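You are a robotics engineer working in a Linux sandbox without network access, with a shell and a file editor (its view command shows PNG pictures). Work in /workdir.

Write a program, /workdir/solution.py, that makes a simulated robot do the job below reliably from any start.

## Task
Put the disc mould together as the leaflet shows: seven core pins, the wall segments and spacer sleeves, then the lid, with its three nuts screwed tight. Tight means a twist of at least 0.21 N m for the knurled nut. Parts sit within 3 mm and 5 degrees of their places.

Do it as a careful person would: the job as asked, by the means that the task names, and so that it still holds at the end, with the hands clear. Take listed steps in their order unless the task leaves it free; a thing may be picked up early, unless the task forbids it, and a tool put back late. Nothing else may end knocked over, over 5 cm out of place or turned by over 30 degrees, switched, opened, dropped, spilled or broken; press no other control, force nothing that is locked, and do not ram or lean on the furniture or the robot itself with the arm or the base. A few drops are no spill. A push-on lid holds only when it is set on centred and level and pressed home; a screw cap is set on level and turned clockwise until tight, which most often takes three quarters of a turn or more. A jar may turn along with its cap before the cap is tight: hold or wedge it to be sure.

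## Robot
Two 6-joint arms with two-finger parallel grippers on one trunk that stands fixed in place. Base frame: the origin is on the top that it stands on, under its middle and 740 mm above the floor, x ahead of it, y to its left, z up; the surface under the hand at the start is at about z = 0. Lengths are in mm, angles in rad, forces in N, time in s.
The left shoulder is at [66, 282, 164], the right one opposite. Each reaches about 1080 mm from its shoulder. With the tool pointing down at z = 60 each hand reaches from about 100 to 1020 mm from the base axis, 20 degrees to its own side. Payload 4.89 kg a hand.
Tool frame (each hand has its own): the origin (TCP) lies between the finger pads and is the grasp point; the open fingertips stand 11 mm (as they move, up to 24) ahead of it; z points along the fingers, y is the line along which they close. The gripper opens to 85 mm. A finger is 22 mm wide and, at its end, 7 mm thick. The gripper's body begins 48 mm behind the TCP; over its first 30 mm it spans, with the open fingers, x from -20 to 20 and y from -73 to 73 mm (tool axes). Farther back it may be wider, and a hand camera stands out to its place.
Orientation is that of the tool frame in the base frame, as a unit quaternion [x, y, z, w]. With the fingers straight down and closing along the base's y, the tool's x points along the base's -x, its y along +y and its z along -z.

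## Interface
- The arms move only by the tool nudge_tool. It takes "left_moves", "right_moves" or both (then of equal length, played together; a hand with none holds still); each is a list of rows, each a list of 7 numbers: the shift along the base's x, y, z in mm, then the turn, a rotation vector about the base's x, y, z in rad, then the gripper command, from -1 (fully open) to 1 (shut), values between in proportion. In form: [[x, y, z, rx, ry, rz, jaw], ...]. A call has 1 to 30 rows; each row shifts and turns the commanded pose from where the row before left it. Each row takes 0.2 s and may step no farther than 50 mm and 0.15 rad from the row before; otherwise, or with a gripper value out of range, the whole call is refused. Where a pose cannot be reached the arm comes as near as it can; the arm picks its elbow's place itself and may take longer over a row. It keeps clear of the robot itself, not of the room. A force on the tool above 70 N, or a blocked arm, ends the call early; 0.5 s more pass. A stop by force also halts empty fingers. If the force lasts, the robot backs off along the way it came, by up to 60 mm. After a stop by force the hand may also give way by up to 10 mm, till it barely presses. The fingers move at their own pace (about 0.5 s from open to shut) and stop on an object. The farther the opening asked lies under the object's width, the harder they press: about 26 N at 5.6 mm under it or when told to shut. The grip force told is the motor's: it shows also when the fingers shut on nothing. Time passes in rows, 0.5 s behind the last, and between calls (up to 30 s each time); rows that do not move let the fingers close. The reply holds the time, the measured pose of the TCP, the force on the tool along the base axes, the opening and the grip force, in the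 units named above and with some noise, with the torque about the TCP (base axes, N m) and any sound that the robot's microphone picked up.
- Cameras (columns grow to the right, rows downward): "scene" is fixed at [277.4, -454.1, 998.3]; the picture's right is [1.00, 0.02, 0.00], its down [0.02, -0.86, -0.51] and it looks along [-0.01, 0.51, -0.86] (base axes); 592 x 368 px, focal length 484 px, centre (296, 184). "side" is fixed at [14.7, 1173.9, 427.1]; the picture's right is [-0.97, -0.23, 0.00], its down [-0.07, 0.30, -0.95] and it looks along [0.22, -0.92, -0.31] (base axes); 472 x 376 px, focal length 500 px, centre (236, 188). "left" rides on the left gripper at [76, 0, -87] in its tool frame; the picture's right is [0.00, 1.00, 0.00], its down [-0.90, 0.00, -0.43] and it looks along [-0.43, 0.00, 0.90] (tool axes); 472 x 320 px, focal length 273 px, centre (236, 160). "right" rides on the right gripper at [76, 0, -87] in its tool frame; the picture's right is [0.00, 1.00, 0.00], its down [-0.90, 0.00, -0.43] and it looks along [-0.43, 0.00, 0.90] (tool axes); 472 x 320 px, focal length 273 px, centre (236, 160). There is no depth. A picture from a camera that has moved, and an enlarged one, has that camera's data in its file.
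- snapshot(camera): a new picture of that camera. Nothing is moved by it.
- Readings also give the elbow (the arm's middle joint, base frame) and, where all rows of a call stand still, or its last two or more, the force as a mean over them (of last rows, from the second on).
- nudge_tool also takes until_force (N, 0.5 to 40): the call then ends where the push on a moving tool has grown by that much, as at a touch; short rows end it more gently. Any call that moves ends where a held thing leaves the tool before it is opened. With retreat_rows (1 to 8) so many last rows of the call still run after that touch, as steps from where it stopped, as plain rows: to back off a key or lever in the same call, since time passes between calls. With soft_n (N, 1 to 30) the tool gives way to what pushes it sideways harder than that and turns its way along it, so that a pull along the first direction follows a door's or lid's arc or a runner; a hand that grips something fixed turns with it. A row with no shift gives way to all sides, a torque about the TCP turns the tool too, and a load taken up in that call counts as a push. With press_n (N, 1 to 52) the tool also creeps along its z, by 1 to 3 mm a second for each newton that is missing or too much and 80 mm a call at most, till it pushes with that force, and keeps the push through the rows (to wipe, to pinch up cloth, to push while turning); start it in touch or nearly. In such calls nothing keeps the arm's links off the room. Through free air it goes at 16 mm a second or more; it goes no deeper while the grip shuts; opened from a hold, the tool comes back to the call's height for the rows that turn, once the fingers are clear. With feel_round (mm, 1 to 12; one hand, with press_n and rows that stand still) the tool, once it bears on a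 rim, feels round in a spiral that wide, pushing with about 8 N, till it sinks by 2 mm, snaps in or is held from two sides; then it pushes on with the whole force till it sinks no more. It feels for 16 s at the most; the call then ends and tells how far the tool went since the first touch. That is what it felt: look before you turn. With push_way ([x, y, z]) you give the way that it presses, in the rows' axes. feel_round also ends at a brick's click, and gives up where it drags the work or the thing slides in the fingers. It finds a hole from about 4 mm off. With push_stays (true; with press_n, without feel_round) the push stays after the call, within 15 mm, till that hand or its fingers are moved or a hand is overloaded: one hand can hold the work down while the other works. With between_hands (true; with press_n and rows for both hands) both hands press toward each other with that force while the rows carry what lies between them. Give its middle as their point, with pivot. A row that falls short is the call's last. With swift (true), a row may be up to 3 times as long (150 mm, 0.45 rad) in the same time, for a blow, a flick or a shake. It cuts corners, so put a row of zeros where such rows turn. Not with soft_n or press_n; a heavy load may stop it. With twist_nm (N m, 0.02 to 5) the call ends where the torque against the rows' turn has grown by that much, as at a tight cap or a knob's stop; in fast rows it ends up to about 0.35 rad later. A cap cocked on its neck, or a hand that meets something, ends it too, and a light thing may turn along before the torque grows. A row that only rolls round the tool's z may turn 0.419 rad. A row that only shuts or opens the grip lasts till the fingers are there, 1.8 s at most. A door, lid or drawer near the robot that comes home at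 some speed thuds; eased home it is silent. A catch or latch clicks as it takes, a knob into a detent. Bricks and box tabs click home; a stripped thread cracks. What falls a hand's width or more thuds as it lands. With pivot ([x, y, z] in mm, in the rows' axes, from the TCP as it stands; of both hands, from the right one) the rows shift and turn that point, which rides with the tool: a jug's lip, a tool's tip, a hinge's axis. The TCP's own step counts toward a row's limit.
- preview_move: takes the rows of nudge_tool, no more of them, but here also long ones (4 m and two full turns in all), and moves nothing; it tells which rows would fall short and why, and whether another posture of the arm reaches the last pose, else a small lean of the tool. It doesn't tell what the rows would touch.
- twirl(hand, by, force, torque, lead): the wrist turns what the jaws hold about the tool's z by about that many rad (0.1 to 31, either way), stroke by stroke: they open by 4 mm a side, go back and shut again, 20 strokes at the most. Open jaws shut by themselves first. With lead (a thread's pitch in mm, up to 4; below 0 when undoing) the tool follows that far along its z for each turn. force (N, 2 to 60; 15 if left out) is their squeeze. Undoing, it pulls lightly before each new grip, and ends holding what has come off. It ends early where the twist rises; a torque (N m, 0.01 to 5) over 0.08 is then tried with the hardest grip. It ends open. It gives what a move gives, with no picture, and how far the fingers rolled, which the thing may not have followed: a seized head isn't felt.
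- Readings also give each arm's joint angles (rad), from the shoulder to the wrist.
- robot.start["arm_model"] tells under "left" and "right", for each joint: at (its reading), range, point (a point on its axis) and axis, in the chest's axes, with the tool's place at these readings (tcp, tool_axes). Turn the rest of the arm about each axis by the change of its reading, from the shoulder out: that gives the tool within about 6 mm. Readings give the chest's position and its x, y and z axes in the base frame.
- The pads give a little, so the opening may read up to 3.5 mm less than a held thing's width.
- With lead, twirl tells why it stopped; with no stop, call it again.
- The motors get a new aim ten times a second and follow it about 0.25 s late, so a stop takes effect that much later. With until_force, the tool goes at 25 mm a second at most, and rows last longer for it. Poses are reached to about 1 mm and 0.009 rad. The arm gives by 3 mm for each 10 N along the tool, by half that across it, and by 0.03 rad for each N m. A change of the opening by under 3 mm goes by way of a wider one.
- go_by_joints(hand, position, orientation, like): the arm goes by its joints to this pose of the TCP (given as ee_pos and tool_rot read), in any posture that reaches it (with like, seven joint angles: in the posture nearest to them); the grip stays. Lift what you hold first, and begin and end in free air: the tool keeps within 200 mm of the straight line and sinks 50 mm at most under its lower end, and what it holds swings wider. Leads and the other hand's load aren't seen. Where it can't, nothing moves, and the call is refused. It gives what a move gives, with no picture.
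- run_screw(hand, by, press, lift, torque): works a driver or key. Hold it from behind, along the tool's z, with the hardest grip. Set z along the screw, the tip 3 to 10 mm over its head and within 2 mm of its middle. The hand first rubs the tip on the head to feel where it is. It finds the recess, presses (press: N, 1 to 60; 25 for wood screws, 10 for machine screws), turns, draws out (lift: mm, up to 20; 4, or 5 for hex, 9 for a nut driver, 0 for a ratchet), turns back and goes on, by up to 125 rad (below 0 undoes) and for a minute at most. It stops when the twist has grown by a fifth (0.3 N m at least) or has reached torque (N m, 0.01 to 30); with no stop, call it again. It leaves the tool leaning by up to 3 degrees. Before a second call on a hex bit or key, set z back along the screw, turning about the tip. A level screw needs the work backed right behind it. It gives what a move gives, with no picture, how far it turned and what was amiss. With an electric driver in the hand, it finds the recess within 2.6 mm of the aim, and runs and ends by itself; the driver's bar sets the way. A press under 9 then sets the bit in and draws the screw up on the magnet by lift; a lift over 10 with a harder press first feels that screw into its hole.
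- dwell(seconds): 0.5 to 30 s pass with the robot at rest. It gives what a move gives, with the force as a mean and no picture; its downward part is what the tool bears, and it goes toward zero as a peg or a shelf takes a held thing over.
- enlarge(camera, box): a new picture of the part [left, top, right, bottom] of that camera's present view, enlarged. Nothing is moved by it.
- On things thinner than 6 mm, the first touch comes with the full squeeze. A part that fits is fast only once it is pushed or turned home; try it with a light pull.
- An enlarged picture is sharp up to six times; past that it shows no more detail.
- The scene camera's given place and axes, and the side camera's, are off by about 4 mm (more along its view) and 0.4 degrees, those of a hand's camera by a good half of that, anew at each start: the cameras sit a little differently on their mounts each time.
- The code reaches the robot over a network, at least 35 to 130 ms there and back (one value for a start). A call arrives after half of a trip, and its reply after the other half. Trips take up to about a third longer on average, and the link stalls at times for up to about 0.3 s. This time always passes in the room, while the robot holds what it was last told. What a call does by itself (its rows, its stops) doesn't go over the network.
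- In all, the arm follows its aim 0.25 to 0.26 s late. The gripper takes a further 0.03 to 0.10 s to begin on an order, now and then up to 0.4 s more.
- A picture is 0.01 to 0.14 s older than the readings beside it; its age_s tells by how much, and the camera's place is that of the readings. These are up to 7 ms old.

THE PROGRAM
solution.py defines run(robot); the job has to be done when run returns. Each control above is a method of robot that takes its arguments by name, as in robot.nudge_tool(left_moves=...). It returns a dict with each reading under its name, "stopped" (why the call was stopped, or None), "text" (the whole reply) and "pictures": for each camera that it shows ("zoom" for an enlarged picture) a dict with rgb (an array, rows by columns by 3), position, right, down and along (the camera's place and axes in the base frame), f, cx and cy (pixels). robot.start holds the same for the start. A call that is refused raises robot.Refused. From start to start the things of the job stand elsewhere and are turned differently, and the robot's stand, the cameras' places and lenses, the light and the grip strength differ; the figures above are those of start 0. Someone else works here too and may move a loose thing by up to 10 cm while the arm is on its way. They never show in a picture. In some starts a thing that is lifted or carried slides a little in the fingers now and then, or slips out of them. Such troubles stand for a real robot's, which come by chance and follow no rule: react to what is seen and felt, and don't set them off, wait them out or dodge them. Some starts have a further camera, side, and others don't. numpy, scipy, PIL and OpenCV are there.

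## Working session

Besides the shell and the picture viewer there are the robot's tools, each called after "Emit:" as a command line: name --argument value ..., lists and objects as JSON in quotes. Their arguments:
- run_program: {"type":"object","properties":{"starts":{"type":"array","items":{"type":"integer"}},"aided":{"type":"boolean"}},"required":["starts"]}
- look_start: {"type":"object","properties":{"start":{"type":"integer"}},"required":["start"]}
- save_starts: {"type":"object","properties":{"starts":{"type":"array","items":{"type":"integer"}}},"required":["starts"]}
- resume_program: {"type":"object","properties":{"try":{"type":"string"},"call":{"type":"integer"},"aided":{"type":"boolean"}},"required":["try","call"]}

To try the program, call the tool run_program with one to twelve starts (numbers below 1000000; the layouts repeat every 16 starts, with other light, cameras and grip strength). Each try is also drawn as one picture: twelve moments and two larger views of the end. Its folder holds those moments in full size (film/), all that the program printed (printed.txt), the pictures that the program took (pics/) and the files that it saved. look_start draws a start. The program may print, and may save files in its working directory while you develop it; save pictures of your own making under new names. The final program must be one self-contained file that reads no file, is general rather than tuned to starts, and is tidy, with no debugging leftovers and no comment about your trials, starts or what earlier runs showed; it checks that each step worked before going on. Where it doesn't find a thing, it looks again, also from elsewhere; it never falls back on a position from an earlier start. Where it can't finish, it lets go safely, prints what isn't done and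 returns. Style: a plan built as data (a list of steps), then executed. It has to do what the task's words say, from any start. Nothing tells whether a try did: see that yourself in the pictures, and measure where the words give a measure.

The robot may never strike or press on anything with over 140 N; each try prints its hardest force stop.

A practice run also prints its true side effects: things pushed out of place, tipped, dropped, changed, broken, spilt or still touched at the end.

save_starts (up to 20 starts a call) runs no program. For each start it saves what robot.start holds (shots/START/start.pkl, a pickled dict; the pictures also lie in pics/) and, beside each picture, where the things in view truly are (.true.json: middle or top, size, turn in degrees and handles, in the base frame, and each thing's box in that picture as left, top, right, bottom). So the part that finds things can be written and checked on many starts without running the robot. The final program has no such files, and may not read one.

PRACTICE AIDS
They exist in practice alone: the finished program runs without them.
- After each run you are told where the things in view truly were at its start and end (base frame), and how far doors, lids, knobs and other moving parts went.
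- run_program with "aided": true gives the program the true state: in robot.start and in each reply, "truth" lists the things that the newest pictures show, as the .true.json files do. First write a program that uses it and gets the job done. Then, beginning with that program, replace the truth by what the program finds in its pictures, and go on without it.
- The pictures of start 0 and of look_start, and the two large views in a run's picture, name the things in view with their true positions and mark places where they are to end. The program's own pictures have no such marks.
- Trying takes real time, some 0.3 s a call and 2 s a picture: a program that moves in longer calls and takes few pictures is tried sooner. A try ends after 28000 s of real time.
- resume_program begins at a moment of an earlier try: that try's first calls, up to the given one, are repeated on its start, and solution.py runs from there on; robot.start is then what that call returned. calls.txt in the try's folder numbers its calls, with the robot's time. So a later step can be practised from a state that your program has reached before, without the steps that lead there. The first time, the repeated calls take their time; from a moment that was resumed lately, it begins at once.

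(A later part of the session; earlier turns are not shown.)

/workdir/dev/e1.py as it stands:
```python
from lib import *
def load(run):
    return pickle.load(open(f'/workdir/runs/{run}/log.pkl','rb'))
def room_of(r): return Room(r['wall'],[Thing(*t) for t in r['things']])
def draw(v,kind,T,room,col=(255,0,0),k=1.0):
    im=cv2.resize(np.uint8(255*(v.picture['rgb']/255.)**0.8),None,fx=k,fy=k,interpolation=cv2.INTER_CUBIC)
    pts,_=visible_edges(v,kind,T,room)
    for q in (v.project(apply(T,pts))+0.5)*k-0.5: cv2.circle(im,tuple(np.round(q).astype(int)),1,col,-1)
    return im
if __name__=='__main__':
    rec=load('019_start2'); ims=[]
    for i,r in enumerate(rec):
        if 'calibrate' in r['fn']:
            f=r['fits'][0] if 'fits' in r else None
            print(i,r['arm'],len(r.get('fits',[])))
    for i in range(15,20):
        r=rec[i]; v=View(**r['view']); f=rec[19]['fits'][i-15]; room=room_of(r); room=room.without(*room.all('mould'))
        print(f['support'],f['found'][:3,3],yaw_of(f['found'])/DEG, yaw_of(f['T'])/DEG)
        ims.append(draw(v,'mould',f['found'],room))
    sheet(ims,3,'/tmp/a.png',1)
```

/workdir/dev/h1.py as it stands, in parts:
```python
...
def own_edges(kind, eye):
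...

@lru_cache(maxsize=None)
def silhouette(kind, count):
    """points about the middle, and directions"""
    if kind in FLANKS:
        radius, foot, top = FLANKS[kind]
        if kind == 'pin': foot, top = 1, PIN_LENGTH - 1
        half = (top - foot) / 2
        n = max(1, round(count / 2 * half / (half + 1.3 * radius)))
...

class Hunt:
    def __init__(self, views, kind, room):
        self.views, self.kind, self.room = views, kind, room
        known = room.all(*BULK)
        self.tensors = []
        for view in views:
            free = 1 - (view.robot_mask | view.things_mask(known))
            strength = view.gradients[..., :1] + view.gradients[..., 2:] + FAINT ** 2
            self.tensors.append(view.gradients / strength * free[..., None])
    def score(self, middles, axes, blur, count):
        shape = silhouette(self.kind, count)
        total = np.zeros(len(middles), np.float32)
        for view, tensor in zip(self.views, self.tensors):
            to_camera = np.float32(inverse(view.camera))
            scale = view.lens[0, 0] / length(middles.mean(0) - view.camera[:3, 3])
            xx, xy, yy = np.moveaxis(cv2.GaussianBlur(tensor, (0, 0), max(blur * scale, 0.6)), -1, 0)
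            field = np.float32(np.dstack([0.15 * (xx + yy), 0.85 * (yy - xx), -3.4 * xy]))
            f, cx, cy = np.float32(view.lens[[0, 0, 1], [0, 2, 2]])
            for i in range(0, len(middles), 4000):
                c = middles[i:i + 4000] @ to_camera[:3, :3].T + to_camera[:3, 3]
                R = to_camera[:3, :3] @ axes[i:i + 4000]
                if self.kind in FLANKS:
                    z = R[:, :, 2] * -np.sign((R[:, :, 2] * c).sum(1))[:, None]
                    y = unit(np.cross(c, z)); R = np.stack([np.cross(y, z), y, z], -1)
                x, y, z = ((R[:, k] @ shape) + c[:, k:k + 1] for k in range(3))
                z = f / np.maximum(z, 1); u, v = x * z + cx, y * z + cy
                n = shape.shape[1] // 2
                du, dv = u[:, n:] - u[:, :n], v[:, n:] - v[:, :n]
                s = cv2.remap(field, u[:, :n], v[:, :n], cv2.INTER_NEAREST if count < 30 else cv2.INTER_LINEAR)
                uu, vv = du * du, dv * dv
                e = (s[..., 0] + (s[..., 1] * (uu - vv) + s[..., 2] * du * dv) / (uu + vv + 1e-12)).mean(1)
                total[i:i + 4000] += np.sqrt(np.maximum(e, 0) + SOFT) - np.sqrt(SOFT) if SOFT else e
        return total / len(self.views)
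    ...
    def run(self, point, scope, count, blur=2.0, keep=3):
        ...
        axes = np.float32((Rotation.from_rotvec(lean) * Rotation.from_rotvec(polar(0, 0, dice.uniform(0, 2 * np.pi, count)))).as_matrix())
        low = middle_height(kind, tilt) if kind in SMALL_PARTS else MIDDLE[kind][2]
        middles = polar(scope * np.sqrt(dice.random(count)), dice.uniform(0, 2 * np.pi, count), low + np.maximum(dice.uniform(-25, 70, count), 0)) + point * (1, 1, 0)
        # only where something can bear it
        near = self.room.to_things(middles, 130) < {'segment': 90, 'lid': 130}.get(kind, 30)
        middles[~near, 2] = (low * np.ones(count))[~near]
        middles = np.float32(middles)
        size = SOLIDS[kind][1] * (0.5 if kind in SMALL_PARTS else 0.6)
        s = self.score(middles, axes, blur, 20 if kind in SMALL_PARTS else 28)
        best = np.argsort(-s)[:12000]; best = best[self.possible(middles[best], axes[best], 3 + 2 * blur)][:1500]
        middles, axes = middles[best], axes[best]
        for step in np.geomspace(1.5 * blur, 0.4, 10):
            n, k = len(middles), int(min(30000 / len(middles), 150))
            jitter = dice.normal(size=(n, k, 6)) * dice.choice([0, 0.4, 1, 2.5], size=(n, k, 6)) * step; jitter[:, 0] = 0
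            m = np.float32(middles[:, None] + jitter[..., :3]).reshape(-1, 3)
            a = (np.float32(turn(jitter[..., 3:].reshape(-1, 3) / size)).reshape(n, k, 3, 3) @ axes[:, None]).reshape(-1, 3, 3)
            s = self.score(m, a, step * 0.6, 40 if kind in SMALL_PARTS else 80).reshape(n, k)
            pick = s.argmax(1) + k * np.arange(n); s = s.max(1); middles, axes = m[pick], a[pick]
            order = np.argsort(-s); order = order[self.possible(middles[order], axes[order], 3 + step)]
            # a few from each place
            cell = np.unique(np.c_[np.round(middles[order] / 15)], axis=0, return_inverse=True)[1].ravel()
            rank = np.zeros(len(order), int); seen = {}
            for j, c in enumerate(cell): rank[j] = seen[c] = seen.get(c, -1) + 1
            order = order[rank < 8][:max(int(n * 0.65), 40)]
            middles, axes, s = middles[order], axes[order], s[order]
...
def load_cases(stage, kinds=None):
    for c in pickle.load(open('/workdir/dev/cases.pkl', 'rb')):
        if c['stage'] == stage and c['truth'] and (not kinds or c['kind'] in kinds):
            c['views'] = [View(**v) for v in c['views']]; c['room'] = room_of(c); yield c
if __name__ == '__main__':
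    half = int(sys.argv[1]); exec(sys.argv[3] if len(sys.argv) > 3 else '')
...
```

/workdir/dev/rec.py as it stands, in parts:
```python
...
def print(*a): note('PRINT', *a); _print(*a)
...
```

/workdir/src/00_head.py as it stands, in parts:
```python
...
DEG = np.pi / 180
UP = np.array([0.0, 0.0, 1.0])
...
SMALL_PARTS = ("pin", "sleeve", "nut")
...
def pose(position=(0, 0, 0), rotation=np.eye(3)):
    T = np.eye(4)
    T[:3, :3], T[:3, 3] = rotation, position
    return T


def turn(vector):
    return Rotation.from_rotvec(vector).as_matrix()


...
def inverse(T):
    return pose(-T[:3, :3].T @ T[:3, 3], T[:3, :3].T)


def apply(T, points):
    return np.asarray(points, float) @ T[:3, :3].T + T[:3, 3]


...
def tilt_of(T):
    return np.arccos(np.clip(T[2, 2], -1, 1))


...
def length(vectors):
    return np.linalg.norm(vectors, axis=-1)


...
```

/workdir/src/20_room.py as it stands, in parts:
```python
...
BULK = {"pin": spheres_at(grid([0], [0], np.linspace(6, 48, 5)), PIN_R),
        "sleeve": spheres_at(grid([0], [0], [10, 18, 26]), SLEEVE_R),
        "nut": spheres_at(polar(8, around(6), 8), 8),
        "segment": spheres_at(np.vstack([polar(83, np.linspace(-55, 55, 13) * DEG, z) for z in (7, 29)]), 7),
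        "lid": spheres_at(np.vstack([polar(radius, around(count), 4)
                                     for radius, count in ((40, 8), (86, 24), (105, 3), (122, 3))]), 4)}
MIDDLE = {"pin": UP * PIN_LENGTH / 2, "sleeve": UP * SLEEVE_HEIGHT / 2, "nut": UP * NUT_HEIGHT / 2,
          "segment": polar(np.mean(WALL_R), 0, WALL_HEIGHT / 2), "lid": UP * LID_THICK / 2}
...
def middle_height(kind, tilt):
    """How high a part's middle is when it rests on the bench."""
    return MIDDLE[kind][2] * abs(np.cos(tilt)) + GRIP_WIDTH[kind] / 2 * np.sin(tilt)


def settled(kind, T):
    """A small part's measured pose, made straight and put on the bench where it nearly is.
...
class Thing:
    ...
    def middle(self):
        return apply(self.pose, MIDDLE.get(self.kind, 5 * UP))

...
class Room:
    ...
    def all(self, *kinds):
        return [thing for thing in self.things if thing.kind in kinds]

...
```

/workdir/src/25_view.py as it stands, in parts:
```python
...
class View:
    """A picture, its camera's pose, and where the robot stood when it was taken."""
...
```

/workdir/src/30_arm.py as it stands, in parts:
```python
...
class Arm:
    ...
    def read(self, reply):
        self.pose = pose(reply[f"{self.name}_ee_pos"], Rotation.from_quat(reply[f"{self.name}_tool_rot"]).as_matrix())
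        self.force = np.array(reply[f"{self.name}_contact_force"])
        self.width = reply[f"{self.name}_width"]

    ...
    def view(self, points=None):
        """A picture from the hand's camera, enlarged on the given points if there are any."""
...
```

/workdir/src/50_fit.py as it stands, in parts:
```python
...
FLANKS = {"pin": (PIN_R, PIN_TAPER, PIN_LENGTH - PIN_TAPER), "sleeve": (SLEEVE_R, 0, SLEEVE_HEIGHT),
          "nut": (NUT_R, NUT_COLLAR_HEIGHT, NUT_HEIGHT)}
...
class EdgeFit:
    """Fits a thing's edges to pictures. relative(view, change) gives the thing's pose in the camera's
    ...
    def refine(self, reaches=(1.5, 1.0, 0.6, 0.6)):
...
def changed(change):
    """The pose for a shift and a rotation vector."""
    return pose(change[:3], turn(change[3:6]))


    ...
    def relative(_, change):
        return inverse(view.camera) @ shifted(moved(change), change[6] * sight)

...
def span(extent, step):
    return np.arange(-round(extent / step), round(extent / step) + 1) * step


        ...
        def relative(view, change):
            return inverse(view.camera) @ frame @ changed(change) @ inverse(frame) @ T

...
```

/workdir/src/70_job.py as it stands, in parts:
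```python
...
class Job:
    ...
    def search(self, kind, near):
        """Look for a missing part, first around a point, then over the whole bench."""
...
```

```bash
cd /workdir/dev; cat > h2.py <<'E'
from h1 import *
import h1
def finish(views, kind, room, found):
    parts = Room(room.wall, room.all(*BULK))
    def fit_around(T, frame, spread):
        return EdgeFit(kind, views, room, lambda view, change: inverse(view.camera) @ frame @ changed(change) @ inverse(frame) @ T, spread)
    def result(fit): return views[0].camera @ fit.relative(views[0], fit.change)
    out = []
    for sc, m, a in found:
        a = Rotation.from_matrix(a).as_matrix()
        for flip in (0, np.pi)[:1 + (kind == 'nut')]:
            T = pose(m, a @ turn((flip, 0, 0))) @ pose(-UP * (11 if kind == 'nut' else MIDDLE[kind][2])) if kind in SMALL_PARTS else pose(m, a) @ pose(-MIDDLE[kind])
            fit = fit_around(T, T @ pose(MIDDLE[kind]), (20, 20, 40, 0.2, 0.2, 0.2 * (kind not in SMALL_PARTS)))
            if kind in SMALL_PARTS: fit.search((span(2, 1), span(2, 1), span(6, 1), *[span(5 * DEG, 2.5 * DEG)] * 2, 0), blur=0.5)
            fit.refine((1.5, 1, 1, 0.8))
            T = result(fit)
            if kind in SMALL_PARTS:
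                T = settled(kind, T); middle = apply(T, MIDDLE[kind])
                if middle[2] < middle_height(kind, tilt_of(T)) + 1:
                    fit = fit_around(T, pose(middle), (5, 5, 0, 0, 0, 0.2))
                    T = result(fit.search((span(4, 1), span(4, 1), 0, 0, 0, span(4 * DEG, 2 * DEG))).refine((1.5, 1, 0.8)))
            out.append((fit.support, sc, T))
    return sorted(out, key=lambda o: -o[0])
def chroma(weight, sigma):
    def gradients(self):
        shade = np.log(np.float32(self.picture["rgb"]) + 25)
        tint = cv2.GaussianBlur(shade[..., 1] - (shade[..., 0] + shade[..., 2]) / 2, (0, 0), sigma) * weight
        dy, dx = np.gradient(np.dstack([cv2.GaussianBlur(shade, (0, 0), 0.9), tint]), axis=(0, 1))
        return np.dstack([(dx * dx).sum(-1), (dx * dy).sum(-1), (dy * dy).sum(-1)])
    p = cached_property(gradients); p.__set_name__(View, 'gradients'); View.gradients = p
if __name__ == '__main__':
    half = int(sys.argv[1]); exec(sys.argv[3] if len(sys.argv) > 3 else '')
    for n, c in enumerate(load_cases('close', sys.argv[2].split(','))):
        dist = min(length((t[0] - c['near'])[:2]) for t in c['truth'])
        if n % 2 != half or (dist > 50 and n % 3): continue
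        t0 = time.time(); r = Hunt(c['views'], c['kind'], c['room']).run(c['near'], 50, 400000, 1.5, 5); t1 = time.time()
        r = finish(c['views'], c['kind'], c['room'], r)[:3]
        errs = [min(length(Thing(c['kind'], T).middle - t[0]) for t in c['truth']) for _, _, T in r]
        print(c['run'][1:], c['i'], c['kind'], f"d{dist:.0f} z{c['truth'][0][0][2]:.0f} t{c['truth'][0][1]} old{c['old']:.2f}", ' '.join(f"{'*' if e < 8 else ''}{s:.2f}/{sc:.2f}" + (f"(e{e:.1f} t{tilt_of(T)/DEG:.0f})" if e < 8 else '') for e, (s, sc, T) in zip(errs, r)), f'{t1-t0:.0f}+{time.time()-t1:.0f}s', flush=True)
E
export OMP_NUM_THREADS=1; (python h2.py 0 pin > /tmp/o1 2>&1 & python h2.py 1 pin > /tmp/o2 2>&1; wait); sort /tmp/o1 /tmp/o2 -k5,5 -s
```

```text
14_start12 26 pin d11 z26 t90 old0.68 *0.67/0.66(e0.8 t90) 0.22/0.33 0.21/0.40 9+4s
14_start2 26 pin d10 z26 t90 old0.45 *0.52/0.63(e0.6 t90) 0.32/0.36 0.23/0.41 8+4s
14_start3 26 pin d9 z26 t90 old0.76 *0.73/0.68(e0.8 t90) 0.30/0.36 0.29/0.43 8+5s
14_start7 26 pin d11 z26 t90 old0.73 *0.72/0.65(e0.7 t90) 0.22/0.36 0.19/0.31 7+3s
14_start9 43 pin d7 z26 t90 old0.68 *0.68/0.75(e0.7 t90) 0.35/0.45 0.35/0.43 8+6s
14_start1 36 pin d13 z26 t90 old0.52 *0.66/0.62(e0.5 t90) 0.29/0.42 0.28/0.42 11+3s
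14_start12 37 pin d11 z26 t90 old0.62 *0.62/0.66(e0.7 t90) 0.34/0.39 0.31/0.42 8+6s
14_start3 37 pin d13 z26 t90 old0.53 *0.63/0.73(e1.0 t90) 7+1s
14_start5 37 pin d11 z26 t90 old0.74 *0.75/0.71(e0.8 t90) 0.28/0.42 0.23/0.36 6+2s
14_start9 50 pin d8 z26 t90 old0.60 *0.59/0.75(e3.1 t90) 0.34/0.55 0.32/0.45 8+3s
19_start17 60 pin d3 z31 t0 old0.73 *0.73/0.42(e1.0 t0) 0.47/0.46 0.30/0.40 7+3s
14_start1 26 pin d1 z32 t0 old0.73 *0.72/0.57(e1.1 t0) 0.26/0.38 0.25/0.33 13+5s
14_start9 26 pin d3 z32 t0 old0.77 *0.76/0.55(e1.0 t0) 0.33/0.37 0.27/0.41 8+6s
15_start35 42 pin d34 z32 t0 old0.26 *0.75/0.44(e0.5 t0) 0.40/0.51 0.39/0.42 7+4s
15_start41 35 pin d1 z32 t0 old0.73 *0.72/0.63(e1.0 t0) 0.32/0.40 0.31/0.41 7+5s
19_start0 44 pin d1 z32 t0 old0.77 *0.74/0.64(e0.8 t0) 0.25/0.39 8+1s
19_start1 79 pin d379 z32 t90 old0.24 0.26/0.28 0.14/0.25 0.09/0.25 5+3s
19_start9 42 pin d21 z32 t90 old0.63 *0.63/0.54(e2.1 t90) 0.38/0.45 0.31/0.43 5+3s
19_start9 83 pin d184 z32 t90 old0.26 0.23/0.36 0.23/0.32 0.22/0.30 6+4s
19_start9 89 pin d10 z32 t90 old0.67 *0.66/0.62(e0.6 t90) 0.50/0.53 0.33/0.41 7+4s
14_start10 38 pin d1 z32 t0 old0.72 *0.71/0.59(e1.1 t0) 0.28/0.43 0.21/0.42 8+4s
14_start9 36 pin d1 z32 t0 old0.74 0.50/0.58 0.34/0.39 0.33/0.40 8+3s
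15_start35 45 pin d2 z32 t0 old0.76 *0.76/0.54(e0.8 t0) 0.34/0.43 0.28/0.51 5+2s
19_start1 55 pin d212 z32 t90 old0.11 0.12/0.12 0.10/0.10 0.09/0.11 6+4s
19_start1 61 pin d19 z32 t90 old0.00 *0.64/0.65(e1.1 t90) 0.30/0.42 0.28/0.40 11+5s
19_start1 101 pin d345 z32 t90 old0.20 0.26/0.17 0.25/0.22 0.16/0.18 5+3s
19_start2 32 pin d0 z32 t0 old0.73 *0.73/0.53(e0.9 t0) 0.31/0.38 0.27/0.47 6+4s
19_start9 39 pin d207 z32 t90 old0.20 0.21/0.14 0.13/0.14 0.09/0.14 7+5s
19_start1 36 pin d397 z53 t0 old0.27 0.26/0.44 0.25/0.44 0.22/0.40 7+3s
19_start17 33 pin d249 z53 t0 old0.13 0.12/0.25 0.11/0.15 0.09/0.17 7+3s
19_start1 39 pin d2 z53 t0 old0.57 *0.53/0.64(e0.5 t0) 0.33/0.43 0.30/0.45 10+7s
19_start17 41 pin d1 z53 t0 old0.80 *0.79/0.46(e1.2 t0) 0.49/0.34 0.34/0.42 7+3s
14_start10 26 pin d2 z6 t90 old0.42  8+0s
14_start5 26 pin d1 z6 t90 old0.62 *0.44/0.51(e0.5 t90) 6+1s
19_start17 71 pin d5 z6 t90 old0.63 *0.61/0.70(e0.9 t90) 7+1s
19_start2 51 pin d2 z6 t90 old0.35 0.25/0.53 0.24/0.45 0.23/0.41 5+2s
19_start2 79 pin d665 z6 t90 old0.10 0.12/0.14 0.11/0.10 0.11/0.12 6+4s
19_start2 116 pin d371 z6 t90 old0.22 0.23/0.32 0.22/0.34 0.21/0.33 5+3s
14_start2 37 pin d15 z6 t90 old0.54 *0.52/0.67(e0.8 t90) 7+1s
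14_start7 37 pin d9 z6 t90 old0.42  6+0s
15_start43 38 pin d2 z6 t90 old0.51 *0.59/0.66(e0.8 t90) 10+3s
19_start2 54 pin d38 z6 t90 old0.24 *0.39/0.60(e3.1 t90) 5+1s
19_start2 91 pin d665 z6 t90 old0.09 0.12/0.10 0.10/0.13 0.06/0.12 6+4s
19_start2 113 pin d2 z6 t90 old0.35 *0.32/0.53(e1.8 t90) 0.28/0.46 0.24/0.52 5+3s
19_start9 96 pin d12 z6 t90 old0.46  5+0s
```

```bash
cd /workdir/dev; python - <<'E'
s=open('h1.py').read()
i=s.index('@lru_cache(maxsize=None)\ndef silhouette'); j=s.index('class Hunt')
s=s[:i]+'''@lru_cache(maxsize=None)
def silhouette(kind, count):
    e = own_edges(kind, np.array([150.0 * (kind in FLANKS), 0, 200]))[:, :2]
    e = e[np.linspace(0, len(e), count, endpoint=False).astype(int)]
    return np.float32(np.concatenate([e[:, 0], e[:, 0] + 0.2 * e[:, 1]]) - MIDDLE[kind]).T

'''+s[j:]
s=s.replace('''                e = (s[..., 0] + (s[..., 1] * (uu - vv) + s[..., 2] * du * dv) / (uu + vv + 1e-12)).mean(1)
''','''                w = np.sqrt(uu + vv + 1e-12)
                e = (s[..., 0] * w + (s[..., 1] * (uu - vv) + s[..., 2] * du * dv) / w).sum(1) / w.sum(1)
''')
s=s.replace('''            s = self.score(m, a, step * 0.6''','''            if kind in SMALL_PARTS: m[:, 2] = np.maximum(m[:, 2], middle_height(kind, np.arccos(np.clip(a[:, 2, 2], -1, 1))))
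            s = self.score(m, a, step * 0.6''')
s=s.replace("20 if kind in SMALL_PARTS else 28","28").replace("40 if kind in SMALL_PARTS else 80","80")
open('h1.py','w').write(s)
s=open('h2.py').read()
s=s.replace("400000, 1.5, 5)","400000, 1.5, 8)").replace("(dist > 50 and n % 3)","(dist > 50 and n % 7)")
open('h2.py','w').write(s)
E
export OMP_NUM_THREADS=1; (python h2.py 0 pin > /tmp/o1 2>&1 & python h2.py 1 pin > /tmp/o2 2>&1; wait); sort /tmp/o1 /tmp/o2 -k5,5 -s
```

```text
14_start12 26 pin d11 z26 t90 old0.68 *0.67/0.60(e0.8 t90) 0.25/0.24 0.19/0.22 8+4s
14_start2 26 pin d10 z26 t90 old0.45 *0.52/0.52(e0.6 t90) 0.26/0.29 0.24/0.32 7+5s
14_start3 26 pin d9 z26 t90 old0.76 *0.74/0.61(e0.8 t90) 0.39/0.34 0.30/0.31 7+5s
14_start7 26 pin d11 z26 t90 old0.73 *0.73/0.58(e0.7 t90) 0.30/0.31 0.29/0.26 7+4s
14_start9 43 pin d7 z26 t90 old0.68 *0.67/0.63(e0.7 t90) 0.37/0.37 0.27/0.27 7+3s
14_start1 36 pin d13 z26 t90 old0.52 *0.68/0.54(e0.5 t90) 0.28/0.27 0.26/0.23 8+4s
14_start12 37 pin d11 z26 t90 old0.62 *0.62/0.58(e0.7 t90) 0.23/0.27 0.19/0.28 8+5s
14_start3 37 pin d13 z26 t90 old0.53 *0.62/0.63(e1.0 t90) 0.35/0.31 0.27/0.27 7+2s
14_start5 37 pin d11 z26 t90 old0.74 *0.75/0.61(e0.8 t90) 0.42/0.33 0.29/0.31 6+4s
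14_start9 50 pin d8 z26 t90 old0.60 *0.73/0.66(e0.3 t90) 0.24/0.34 7+1s
19_start17 60 pin d3 z31 t0 old0.73 *0.75/0.40(e1.0 t0) 0.47/0.38 0.31/0.28 9+6s
14_start1 26 pin d1 z32 t0 old0.73 *0.73/0.51(e1.2 t0) 0.33/0.32 0.32/0.34 9+3s
14_start9 26 pin d3 z32 t0 old0.77 *0.76/0.53(e1.0 t0) 0.43/0.40 0.29/0.27 7+5s
15_start35 42 pin d34 z32 t0 old0.26 *0.76/0.38(e0.6 t0) 0.40/0.42 5+1s
15_start41 35 pin d1 z32 t0 old0.73 *0.75/0.58(e1.0 t0) 0.34/0.30 0.32/0.29 7+3s
19_start0 44 pin d1 z32 t0 old0.77 *0.74/0.57(e0.8 t0) 0.29/0.28 0.27/0.31 6+2s
19_start1 58 pin d236 z32 t90 old0.11 0.15/0.11 0.11/0.16 0.07/0.10 8+3s
19_start9 36 pin d225 z32 t90 old0.22 0.12/0.11 0.11/0.09 0.08/0.10 8+5s
19_start9 42 pin d21 z32 t90 old0.63 *0.62/0.45(e2.1 t90) 0.34/0.32 0.27/0.29 9+4s
19_start9 89 pin d10 z32 t90 old0.67 *0.66/0.52(e0.6 t90) 0.37/0.38 0.37/0.25 8+4s
14_start10 38 pin d1 z32 t0 old0.72 *0.70/0.58(e1.0 t0) 0.33/0.32 0.30/0.34 9+3s
14_start9 36 pin d1 z32 t0 old0.74 *0.74/0.49(e1.0 t0) 0.32/0.29 0.28/0.41 7+4s
15_start35 45 pin d2 z32 t0 old0.76 *0.74/0.52(e0.7 t0) 0.38/0.38 0.34/0.33 5+3s
19_start1 61 pin d19 z32 t90 old0.00 *0.65/0.60(e1.1 t90) 0.29/0.29 0.26/0.28 8+5s
19_start1 125 pin d411 z32 t90 old0.24 0.27/0.20 0.24/0.19 0.24/0.19 7+4s
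19_start2 32 pin d0 z32 t0 old0.73 *0.74/0.44(e0.9 t0) 0.31/0.29 0.26/0.27 8+3s
19_start1 39 pin d2 z53 t0 old0.57 *0.50/0.57(e0.5 t0) 0.34/0.39 0.32/0.32 8+3s
19_start17 41 pin d1 z53 t0 old0.80 *0.79/0.45(e1.2 t0) 0.23/0.38 0.22/0.38 11+5s
14_start10 26 pin d2 z6 t90 old0.42 *0.60/0.56(e0.3 t90) 8+1s
14_start5 26 pin d1 z6 t90 old0.62 *0.62/0.44(e0.9 t90) 6+1s
19_start17 71 pin d5 z6 t90 old0.63 *0.61/0.61(e0.9 t90) 8+1s
19_start2 51 pin d2 z6 t90 old0.35 *0.29/0.47(e2.2 t90) 0.28/0.39 8+2s
14_start2 37 pin d15 z6 t90 old0.54 *0.53/0.59(e0.8 t90) 7+1s
14_start7 37 pin d9 z6 t90 old0.42 *0.51/0.55(e0.8 t90) 6+1s
15_start43 38 pin d2 z6 t90 old0.51 *0.58/0.59(e0.8 t90) 6+1s
19_start2 54 pin d38 z6 t90 old0.24 *0.39/0.49(e3.1 t90) 5+1s
19_start2 85 pin d579 z6 t90 old0.28 0.29/0.22 0.27/0.22 0.25/0.27 6+4s
19_start2 113 pin d2 z6 t90 old0.35 *0.29/0.48(e2.0 t90) 0.19/0.32 5+1s
19_start9 96 pin d12 z6 t90 old0.46 *0.46/0.55(e0.4 t90) 5+1s
```

```bash
cd /workdir/dev; export OMP_NUM_THREADS=1; (python h2.py 0 pin "chroma(3,1.5)" > /tmp/o1 2>&1 & python h2.py 1 pin "chroma(3,1.5)" > /tmp/o2 2>&1; wait); sort /tmp/o1 /tmp/o2 -k5,5 -s | cut -d' ' -f1,2,4-11
```

```text
14_start12 26 d11 z26 t90 old0.68 *0.69/0.62(e0.8 t90) 0.25/0.26 0.24/0.27
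14_start2 26 d10 z26 t90 old0.45 *0.54/0.54(e0.6 t90) 0.29/0.26 0.25/0.31
14_start3 26 d9 z26 t90 old0.76 *0.74/0.63(e0.8 t90) 0.41/0.36 0.36/0.35
14_start7 26 d11 z26 t90 old0.73 *0.74/0.59(e0.7 t90) 0.34/0.30 0.30/0.32
14_start9 43 d7 z26 t90 old0.68 *0.68/0.63(e0.7 t90) 0.38/0.38 0.30/0.36
14_start1 36 d13 z26 t90 old0.52 *0.69/0.56(e0.5 t90) 0.32/0.27 0.30/0.31
14_start12 37 d11 z26 t90 old0.62 *0.64/0.62(e0.7 t90) 0.37/0.26 0.23/0.28
14_start3 37 d13 z26 t90 old0.53 *0.66/0.65(e1.0 t90) 0.35/0.31 0.20/0.24
14_start5 37 d11 z26 t90 old0.74 *0.75/0.63(e0.8 t90) 0.42/0.36 0.30/0.33
14_start9 50 d8 z26 t90 old0.60 *0.73/0.66(e0.3 t90) 0.41/0.39 0.27/0.31
19_start17 60 d3 z31 t0 old0.73 *0.71/0.40(e1.0 t0) 0.48/0.38 0.28/0.26
14_start1 26 d1 z32 t0 old0.73 *0.71/0.52(e1.2 t0) 0.32/0.34 0.28/0.31
14_start9 26 d3 z32 t0 old0.77 *0.76/0.54(e1.0 t0) 0.39/0.35 0.29/0.27
15_start35 42 d34 z32 t0 old0.26 *0.77/0.40(e0.5 t0) 0.39/0.42 0.32/0.33
15_start41 35 d1 z32 t0 old0.73 *0.72/0.60(e1.0 t0) 0.36/0.32 0.28/0.41
19_start0 44 d1 z32 t0 old0.77 *0.75/0.58(e0.7 t0) 0.29/0.34 0.26/0.28
19_start1 58 d236 z32 t90 old0.11 0.12/0.16 0.12/0.10 0.10/0.10 6+4s
19_start9 36 d225 z32 t90 old0.22 0.18/0.10 0.16/0.10 0.12/0.11 6+3s
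19_start9 42 d21 z32 t90 old0.63 *0.70/0.44(e1.5 t90) 0.38/0.32 0.28/0.31
19_start9 89 d10 z32 t90 old0.67 *0.66/0.52(e0.6 t90) 0.37/0.36 0.34/0.28
14_start10 38 d1 z32 t0 old0.72 *0.69/0.59(e1.0 t0) 0.30/0.32 0.29/0.42
14_start9 36 d1 z32 t0 old0.74 *0.73/0.50(e1.0 t0) 0.38/0.28 0.37/0.31
15_start35 45 d2 z32 t0 old0.76 *0.75/0.53(e0.8 t0) 0.36/0.38 0.35/0.39
19_start1 61 d19 z32 t90 old0.00 *0.65/0.60(e1.0 t90) 0.28/0.30 0.28/0.29
19_start1 125 d411 z32 t90 old0.24 0.24/0.21 0.23/0.21 0.23/0.20 5+3s
19_start2 32 d0 z32 t0 old0.73 *0.73/0.45(e0.9 t0) 0.31/0.29 0.30/0.28
19_start1 39 d2 z53 t0 old0.57 *0.52/0.58(e0.4 t0) 0.36/0.39 0.35/0.32
19_start17 41 d1 z53 t0 old0.80 *0.80/0.45(e1.2 t0) 0.28/0.27 0.24/0.38
14_start10 26 d2 z6 t90 old0.42 *0.63/0.63(e0.2 t90) 5+1s
14_start5 26 d1 z6 t90 old0.62 *0.69/0.50(e0.9 t90) 5+1s
19_start17 71 d5 z6 t90 old0.63 *0.63/0.66(e0.9 t90) 6+1s
19_start2 51 d2 z6 t90 old0.35 *0.48/0.55(e0.8 t90) 0.25/0.42 5+1s
14_start2 37 d15 z6 t90 old0.54 *0.54/0.64(e0.8 t90) 4+1s
14_start7 37 d9 z6 t90 old0.42 *0.58/0.63(e0.8 t90) 5+1s
15_start43 38 d2 z6 t90 old0.51 *0.65/0.64(e0.8 t90) 5+1s
19_start2 54 d38 z6 t90 old0.24 *0.36/0.50(e3.0 t90) 5+1s
19_start2 85 d579 z6 t90 old0.28 0.28/0.24 0.27/0.24 0.26/0.27 6+2s
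19_start2 113 d2 z6 t90 old0.35 *0.49/0.57(e0.9 t90) 0.24/0.42 4+1s
19_start9 96 d12 z6 t90 old0.46 *0.56/0.63(e0.3 t90) 4+1s
```

```bash
cd /workdir/dev; sed -i 's/pose(-UP \* (11 if kind == .nut. else MIDDLE\[kind\]\[2\]))/pose(-MIDDLE[kind])/; s/for flip in (0, np.pi)\[:1 + (kind == .nut.)\]:/for flip in (0, np.pi)[:1 + (kind == "nut")]:/; s/\*\[span(5 \* DEG, 2.5 \* DEG)\] \* 2, 0), blur=0.5)/*[span(5 * DEG, 2.5 * DEG)] * 2, 0), blur=0.5)/' h2.py; export OMP_NUM_THREADS=1; (python h2.py 0 sleeve,nut "chroma(3,1.5)" > /tmp/o1 2>&1 & python h2.py 1 sleeve,nut "chroma(3,1.5)" > /tmp/o2 2>&1; wait); sort /tmp/o1 /tmp/o2 -k3,3 -k6,6 -s | cut -d' ' -f1-10 | sed 's/_start/_/'
```

```text
16_34 46 nut d3 z8 t0 old0.80 *0.79/0.81(e1.6 t0) *0.48/0.81(e6.1
14_3 79 nut d2 z8 t0 old0.83 *0.83/0.79(e0.9 t0) *0.40/0.79(e0.8
14_5 59 nut d2 z8 t0 old0.87 *0.74/0.80(e0.9 t0) *0.41/0.80(e0.9
14_7 105 nut d4 z8 t0 old0.81 *0.80/0.79(e1.2 t0) *0.47/0.79(e6.0
14_9 152 nut d735 z8 t0 old0.14 0.12/0.27 0.12/0.27 0.12/0.27
16_33 46 nut d4 z8 t0 old0.81 *0.78/0.79(e0.5 t0) *0.46/0.79(e5.7
14_2 70 nut d5 z8 t180 old0.76 *0.72/0.61(e0.8 t180) *0.40/0.61(e1.2
14_7 83 nut d1 z8 t180 old0.80 *0.77/0.64(e1.1 t180) *0.46/0.64(e1.0
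14_10 59 nut d3 z8 t180 old0.77 *0.75/0.61(e0.7 t180) *0.43/0.61(e1.0
14_12 58 nut d5 z8 t180 old0.71 *0.70/0.55(e0.8 t180) *0.37/0.55(e0.7
14_2 59 nut d2 z8 t180 old0.73 *0.70/0.54(e0.1 t180) *0.37/0.54(e0.3
14_2 87 nut d15 z8 t180 old0.73 *0.68/0.45(e1.5 t180) *0.36/0.45(e1.6
14_2 96 nut d5 z15 t90 old0.72 *0.69/0.53(e1.0 t90) *0.58/0.53(e4.6
14_3 68 nut d4 z15 t90 old0.65 *0.64/0.48(e0.5 t90) *0.54/0.48(e5.7
14_9 109 sleeve d4 z18 t0 old0.95 *0.94/0.90(e0.7 t0) 7+1s
15_46 56 sleeve d2 z18 t0 old0.91 *0.86/0.88(e0.8 t0) 10+1s
16_32 29 sleeve d3 z18 t0 old0.95 *0.92/0.89(e0.1 t0) 0.27/0.28
19_11 89 sleeve d18 z32 t0 old0.79 *0.79/0.57(e0.5 t0) 0.26/0.31
19_7 79 sleeve d2 z32 t0 old0.83 *0.84/0.50(e0.6 t0) 0.29/0.27
14_9 106 sleeve d10 z18 t0 old0.34 *0.55/0.65(e1.1 t90) 0.14/0.28
19_11 67 sleeve d2 z32 t0 old0.86 *0.83/0.52(e1.2 t0) 0.29/0.32
14_12 48 sleeve d3 z18 t180 old0.87 *0.88/0.88(e1.3 t0) 0.11/0.23
15_41 72 sleeve d0 z18 t180 old0.93 *0.92/0.89(e0.9 t0) 0.29/0.30
19_11 75 sleeve d40 z83 t19 old0.29 *0.83/0.57(e0.7 t19) 0.31/0.32
19_11 78 sleeve d35 z83 t19 old0.45 *0.85/0.62(e0.6 t19) 0.37/0.30
14_10 48 sleeve d6 z9 t90 old0.75 *0.69/0.71(e1.1 t90) 0.18/0.26
14_2 48 sleeve d4 z9 t90 old0.78 *0.72/0.69(e1.5 t90) 0.22/0.18
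14_3 48 sleeve d2 z9 t90 old0.32 *0.51/0.57(e1.2 t90) 0.24/0.29
14_3 54 sleeve d47 z9 t90 old0.27 *0.64/0.58(e1.3 t90) 0.14/0.24
14_5 48 sleeve d4 z9 t90 old0.80 *0.80/0.77(e1.2 t90) 0.20/0.25
14_7 48 sleeve d7 z9 t90 old0.24 *0.56/0.67(e1.1 t90) 0.15/0.22
14_9 61 sleeve d3 z9 t90 old0.71 *0.52/0.66(e1.0 t90) 7+1s
14_9 77 sleeve d65 z9 t90 old0.14 *0.58/0.71(e1.1 t90) 0.14/0.28
15_41 85 sleeve d36 z9 t90 old0.26 *0.56/0.53(e1.2 t90) 0.32/0.35
15_41 91 sleeve d105 z9 t90 old0.14 0.28/0.22 0.22/0.26 0.20/0.18
15_47 68 sleeve d2 z9 t90 old0.80 *0.75/0.77(e1.1 t90) 0.12/0.25
19_7 64 sleeve d3 z9 t90 old0.60 *0.60/0.65(e1.1 t90) 0.19/0.26
19_7 121 sleeve d1 z9 t90 old0.65 *0.65/0.62(e1.2 t90) 0.30/0.29
14_3 51 sleeve d35 z9 t90 old0.33 *0.64/0.70(e1.2 t90) 0.33/0.34
14_3 57 sleeve d29 z9 t90 old0.70 *0.58/0.65(e1.3 t90) 0.28/0.28
14_7 73 sleeve d254 z9 t90 old0.00 0.17/0.15 0.15/0.16 0.14/0.15
14_9 68 sleeve d4 z9 t90 old0.33 *0.57/0.66(e1.1 t90) 0.14/0.28
14_9 74 sleeve d49 z9 t90 old0.23 *0.68/0.51(e1.2 t90) 0.20/0.27
15_41 63 sleeve d7 z9 t90 old0.72 *0.63/0.67(e1.1 t90) 0.33/0.42
15_41 82 sleeve d6 z9 t90 old0.34 *0.61/0.65(e1.2 t90) 0.25/0.30
15_41 116 sleeve d3 z9 t90 old0.75 *0.66/0.67(e1.3 t90) 0.29/0.30
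15_47 61 sleeve d2 z9 t90 old0.72 *0.74/0.76(e1.4 t90) 9+1s
15_47 76 sleeve d4 z9 t90 old0.77 *0.74/0.74(e1.2 t90) 6+1s
19_7 57 sleeve d10 z9 t90 old0.57 *0.57/0.60(e1.3 t90) 0.27/0.31
19_7 87 sleeve d5 z9 t90 old0.27 *0.52/0.55(e1.3 t90) 0.32/0.36
19_7 93 sleeve d35 z9 t90 old0.25 *0.73/0.65(e1.3 t90) 0.39/0.46
```

```bash
cd /workdir; for r in 019_start7 015_start47 015_start41; do echo "--- $r"; awk '/== fit sleeve 1/{f=1} /== fit lid/{f=0} f' runs/$r/log.txt | grep -E "==|DROP|PRINT|FREE|no pick|let go|picked|STOP|grip 0|touch|fit_resting" | sed 's/change.*support/s/; s/pose-aim.*//' | cut -c1-150 | head -48; done
```

```text
--- 019_start7
 453.8  277 == fit sleeve 1
 460.2  280 fit #50 fit_resting sleeve [ 579.14 -187.32    0.  ] s 0.9 truth [579.0, -188.0, 18.0] t0
 466.2  285 grip 0 20.0 42.9
 467.8  287 picked sleeve right lean 0.3 cost 0.08 w 20.0
 470.7  289 DROP sleeve [117.06  -3.91 126.9 ] to go 6.08
 473.0  292 PRINT fit sleeve 1: a sleeve was dropped on purpose
 508.3  311 FREE #57 sleeve 3 at [516.  39.   9.] support 0.57 [513.13  48.84  10.  ] tilt 90.0 truth [514.0, 49.0, 9.0] t90
 508.3  311 no pick sleeve [513.13  48.84  10.  ]
 508.3  311 no pick sleeve [513.13  48.84  10.  ]
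 534.7  314 fit #58 fit_resting sleeve [512.13  30.86  10.  ] s 0.94 truth [514.0, 49.0, 9.0] t90
 539.6  318 creep right touch at [521.26  48.39  38.43] 
 541.1  319 PRINT fit sleeve 1: a sleeve was not between the fingers
 578.1  340 FREE #64 sleeve 3 at [531.  21.   9.] support 0.6 [527.68  21.92  10.  ] tilt 90.0 truth [528.0, 22.0, 9.0] t90
 601.7  343 fit #65 fit_resting sleeve [528.4  39.1  10. ] s 0.77 truth [528.0, 22.0, 9.0] t90
 607.7  348 grip 0 18.4 42.7
 609.3  350 picked sleeve right lean 30.05 cost 1.97 w 20.0
 621.5  354 creep right touch at [ 549.55 -317.8    31.18] 
 624.7  356 let go sleeve [ 539.96 -301.23   18.  ] tilt 0.0 lean -60.02
 631.9  359 fit #66 fit_resting sleeve [ 320.   -151.64    0.  ] s 0.9 truth [320.0, -152.0, 18.0] t0
 637.9  364 grip 0 18.4 42.8
 639.5  366 picked sleeve right lean 0.04 cost 0.08 w 20.0
 653.6  375 let go sleeve [492.68  99.66  31.15] tilt 0.0 lean 0.17
 653.6  376 == fit sleeve 2
 659.2  379 fit #69 fit_resting sleeve [  57.59 -139.73    0.  ] s 0.92 truth [57.0, -140.0, 18.0] t0
 665.2  384 grip 0 19.9 42.6
 666.8  386 picked sleeve right lean 0.16 cost 0.12 w 20.0
 670.7  388 DROP sleeve [-56.14  98.89 129.3 ] to go 2.08
 673.1  391 PRINT fit sleeve 2: a sleeve was dropped on purpose
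 708.1  410 FREE #76 sleeve 3 at [255. 222.   9.] support 0.0 truth [324.0, 198.0, 32.0] t0
 738.3  420 FREE #79 sleeve 3 at [323.7 199.5  18. ] support 0.83 [323.48 198.32  32.01] tilt 0.0 truth [324.0, 198.0, 32.0] t0
 738.3  420 == fit sleeve 3
 758.4  423 fit #80 fit_resting sleeve [ 538.95 -300.29    0.  ] s 0.9 truth [539.0, -301.0, 18.0] t180
 764.1  428 grip 0 19.5 43.0
 765.7  430 picked sleeve right lean 0.03 cost 0.02 w 20.0
 769.2  432 DROP sleeve [-52.24 -98.11 131.7 ] to go 4.42
 771.5  435 PRINT fit sleeve 3: a sleeve was dropped on purpose
 808.4  454 FREE #87 sleeve 3 at [270.  -9.   9.] support 0.27 [275.37  -6.65  15.24] tilt 71.33 truth [269.0, -4.0, 9.0] t90
 847.9  464 FREE #90 sleeve 3 at [321. -15.  63.] support 0.32 [301.44 -11.48  51.39] tilt 70.72 truth [269.0, -4.0, 9.0] t90
 886.8  474 FREE #93 sleeve 3 at [249. -33.  60.] support 0.25 [236.49 -40.88  86.47] tilt 49.94 truth [269.0, -4.0, 9.0] t90
 923.3  484 FREE #96 sleeve 3 at [327.6   2.5  18. ] support 0.23 [320.6  -10.62  41.97] tilt 0.0 truth [269.0, -4.0, 9.0] t90
1063.7  550 FREE #115 sleeve 3 at [576. 786.  63.] support 0.24 [568.81 776.2   77.94] tilt 90.0 truth [324.0, 198.0, 32.0] t0
1123.6  571 FREE #121 sleeve 3 at [270.  -3.   9.] support 0.65 [269.36  -3.41  10.  ] tilt 90.0 truth [269.0, -4.0, 9.0] t90
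1143.6  574 fit #122 fit_resting sleeve [262.81 -20.16  10.  ] s 0.83 truth [269.0, -4.0, 9.0] t90
1149.9  579 grip 0 18.5 42.9
1151.5  581 picked sleeve left lean -44.81 cost 1.75 w 20.0
1160.7  585 creep left touch at [ 428.71 -164.67   35.03] 
1163.5  587 let go sleeve [ 420.33 -179.19   18.  ] tilt 0.0 lean 44.8
1168.8  590 fit #123 fit_resting sleeve [ 419.73 -180.46   -0.  ] s 0.92 truth [419.0, -181.0, 18.0] t0
--- 015_start47
 558.5  305 == fit sleeve 1
 564.1  308 fit #55 fit_resting sleeve [ 490.55 -284.46    0.  ] s 0.92 truth [490.0, -283.0, 18.0] t0
 570.0  313 grip 0 18.2
 571.7  315 PRINT fit sleeve 1: a sleeve slipped out of the left hand
 572.6  317 STOP nudge_tool stopped in row 2 (left hand): the held thing left the tool; the commanded pose is now the measured one
 632.1  341 FREE #61 sleeve 3 at [ 483. -282.    9.] support 0.72 [ 482.03 -283.14   10.  ] tilt 90.0 truth [481.0, -283.0, 9.0] t90
 666.1  345 fit #62 fit_resting sleeve [ 472.2  -298.16   10.  ] s 0.85 truth [481.0, -283.0, 9.0] t90
 672.4  350 grip 0 18.3
 674.1  352 picked sleeve right lean 30.29 cost 1.78 w 20.0
 678.7  354 STOP nudge_tool stopped in row 18 (right hand): the held thing left the tool; the commanded pose is now the measured one
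 678.7  354 PRINT fit sleeve 1: a sleeve slipped out of the right hand
 720.6  375 FREE #68 sleeve 3 at [ 423. -303.    9.] support 0.8 [ 423.44 -304.53   10.  ] tilt 90.0 truth [423.0, -305.0, 9.0] t90
 745.5  378 fit #69 fit_resting sleeve [ 409.89 -292.4    10.  ] s 0.92 truth [423.0, -305.0, 9.0] t90
 751.7  383 grip 0 18.2
 753.4  385 picked sleeve right lean 30.18 cost 1.74 w 20.0
 762.5  389 creep right touch at [ 549.7  -395.05   31.23] 
 765.2  391 let go sleeve [ 540.68 -379.53   18.  ] tilt 0.0 lean -59.39
 770.0  394 fit #70 fit_resting sleeve [ 540.75 -378.96   -0.  ] s 0.89 truth [540.0, -379.0, 18.0] t0
 776.2  399 grip 0 18.6
 777.9  401 PRINT fit sleeve 1: a sleeve slipped out of the right hand
 778.8  403 STOP nudge_tool stopped in row 1 (right hand): the held thing left the tool; the commanded pose is now the measured one
 815.9  422 FREE #76 sleeve 3 at [ 549. -360.    9.] support 0.77 [ 545.72 -362.32   10.  ] tilt 90.0 truth [545.0, -362.0, 9.0] t90
 837.1  425 fit #77 fit_resting sleeve [ 531.87 -374.35   10.  ] s 0.9 truth [545.0, -362.0, 9.0] t90
 843.3  430 grip 0 18.6
 845.0  432 picked sleeve right lean 29.81 cost 1.76 w 20.0
 854.9  436 creep right touch at [ 549.47 -396.12   31.58] 
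 857.7  438 let go sleeve [ 540.17 -380.07   18.  ] tilt 0.0 lean -60.09
 862.5  441 fit #78 fit_resting sleeve [ 540.35 -379.38    0.  ] s 0.88 truth [539.0, -379.0, 18.0] t180
 868.4  446 grip 0 18.2
 870.1  448 picked sleeve right lean -0.27 cost 0.04 w 20.0
 884.5  457 let go sleeve [493.56   0.66  31.63] tilt 0.0 lean -0.4
 884.5  458 == fit sleeve 2
 909.7  466 fit #81 fit_resting sleeve [ 177.58 -259.95    0.  ] s 0.81 
 915.6  471 grip 0 18.6
 917.3  473 picked sleeve left lean -0.19 cost 0.85 w 20.0
 927.9  480 creep left touch at [322.46  96.82  82.77] 
 939.7  481 STOP nudge_tool stopped in row 2 (left hand): it sank and bears again, or is held from two sides; the commanded pose is now the measured o
 942.5  483 let go sleeve [324.64  96.08  31.39] tilt 0.0 lean 0.53
 942.5  484 == fit sleeve 3
 958.6  490 fit #84 fit_resting sleeve [ 347.65 -437.13    0.  ] s 0.91 
 964.7  495 grip 0 18.3
 966.4  497 picked sleeve right lean 0.14 cost 0.88 w 20.0
 978.6  504 creep right touch at [324.11 -97.28  55.83] 
 981.5  506 let go sleeve [323.72 -97.16  32.02] tilt 0.0 lean 0.68
--- 015_start41
 618.3  319 == fit sleeve 1
 629.0  323 fit #57 fit_resting sleeve [ 469.45 -535.25    0.  ] s 0.9 truth [469.0, -536.0, 18.0] t0
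 634.9  328 grip 0 18.5
 636.5  330 picked sleeve right lean 0.29 cost 0.03 w 20.0
 640.0  332 PRINT fit sleeve 1: a sleeve slipped out of the right hand
 640.8  334 STOP nudge_tool stopped in row 2 (right hand): the held thing left the tool; the commanded pose is now the measured one
 679.0  353 FREE #63 sleeve 3 at [ 528. -210.    9.] support 0.72 [ 535.05 -209.51   10.  ] tilt 90.0 truth [535.0, -210.0, 9.0] t90
 679.0  353 no pick sleeve [ 535.05 -209.51   10.  ]
 679.0  353 no pick sleeve [ 535.05 -209.51   10.  ]
 706.7  356 fit #64 fit_resting sleeve [ 551.99 -214.48   10.  ] s 0.9 truth [535.0, -210.0, 9.0] t90
 712.7  361 grip 0 18.6
 714.3  363 picked sleeve right lean -0.03 cost 2.97 w 20.0
 725.2  367 creep right touch at [ 565.58 -542.64   25.89] 
 728.0  369 let go sleeve [ 560.16 -539.46   10.  ] tilt 90.0 lean -0.14
 731.0  372 fit #65 fit_resting sleeve [ 575.11 -547.82   10.  ] s 0.86 truth [560.0, -540.0, 9.0] t90
 736.9  377 grip 0 18.5
 738.6  379 picked sleeve right lean 29.92 cost 1.66 w 20.0
 749.1  383 creep right touch at [ 561.06 -558.62   30.17] 
 751.8  385 let go sleeve [ 561.   -540.21   18.  ] tilt 0.0 lean -60.45
 756.7  388 fit #66 fit_resting sleeve [ 560.61 -538.28    0.  ] s 0.88 
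 762.5  393 grip 0 19.6
 764.2  395 picked sleeve right lean 0.21 cost 0.01 w 20.0
 767.1  397 STOP nudge_tool stopped in row 11 (right hand): the held thing left the tool; the commanded pose is now the measured one
 767.1  397 PRINT fit sleeve 1: a sleeve slipped out of the right hand
 807.1  418 FREE #72 sleeve 3 at [ 564. -426.   24.] support 0.93 [ 564.39 -425.19   18.  ] tilt 0.0 truth [564.0, -426.0, 18.0] t180
 829.6  422 fit #73 fit_resting sleeve [ 564.49 -425.43    0.  ] s 0.91 truth [564.0, -426.0, 18.0] t180
 835.5  427 grip 0 18.4
 837.1  429 picked sleeve right lean -0.07 cost 0.09 w 20.0
 847.8  436 creep right touch at [ 494.41 -200.14   55.52] 
 850.5  438 let go sleeve [ 493.47 -200.1    31.3 ] tilt 0.0 lean -0.11
 850.5  439 == fit sleeve 2
 862.2  443 fit #76 fit_resting sleeve [  47.64 -586.63    0.  ] s 0.91 truth [47.0, -587.0, 18.0] t0
 867.9  448 grip 0 18.3
 869.5  450 picked sleeve right lean 15.05 cost 2.04 w 20.0
 878.0  453 STOP nudge_tool stopped in row 14 (right hand): the held thing left the tool; the commanded pose is now the measured one
 878.0  453 PRINT fit sleeve 2: a sleeve slipped out of the right hand
 921.4  476 FREE #82 sleeve 3 at [ 291. -420.    9.] support 0.34 [ 287.53 -427.76   16.76] tilt 64.57 truth [288.0, -425.0, 9.0] t90
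 962.4  487 FREE #85 sleeve 3 at [ 294. -390.   78.] support 0.26 [ 289.96 -414.2    68.11] tilt 90.0 truth [288.0, -425.0, 9.0] t90
1003.8  499 FREE #88 sleeve 3 at [ 285. -486.   60.] support 0.27 [ 286.43 -464.72   55.39] tilt 90.0 truth [288.0, -425.0, 9.0] t90
1042.9  509 FREE #91 sleeve 3 at [ 342.2 -515.4   18. ] support 0.14 [ 322.79 -495.19   33.83] tilt 90.0 truth [288.0, -425.0, 9.0] t90
1178.1  571 fit #108 fit_resting sleeve [ 468.47 -645.52    0.  ] s 0.9 truth [468.0, -646.0, 18.0] t0
1184.0  576 grip 0 19.4
1185.8  578 picked sleeve right lean 0.05 cost 0.95 w 20.0
1198.2  585 creep right touch at [ 323.68 -100.55   55.78] 
1200.9  587 let go sleeve [ 324.16 -101.04   31.91] tilt 0.0 lean 0.55
1200.9  588 == fit sleeve 3
1243.0  609 FREE #116 sleeve 3 at [ 291. -426.    9.] support 0.75 [ 288.69 -424.56   10.  ] tilt 90.0 truth [288.0, -425.0, 9.0] t90
1243.0  609 no pick sleeve [ 288.69 -424.56   10.  ]
```

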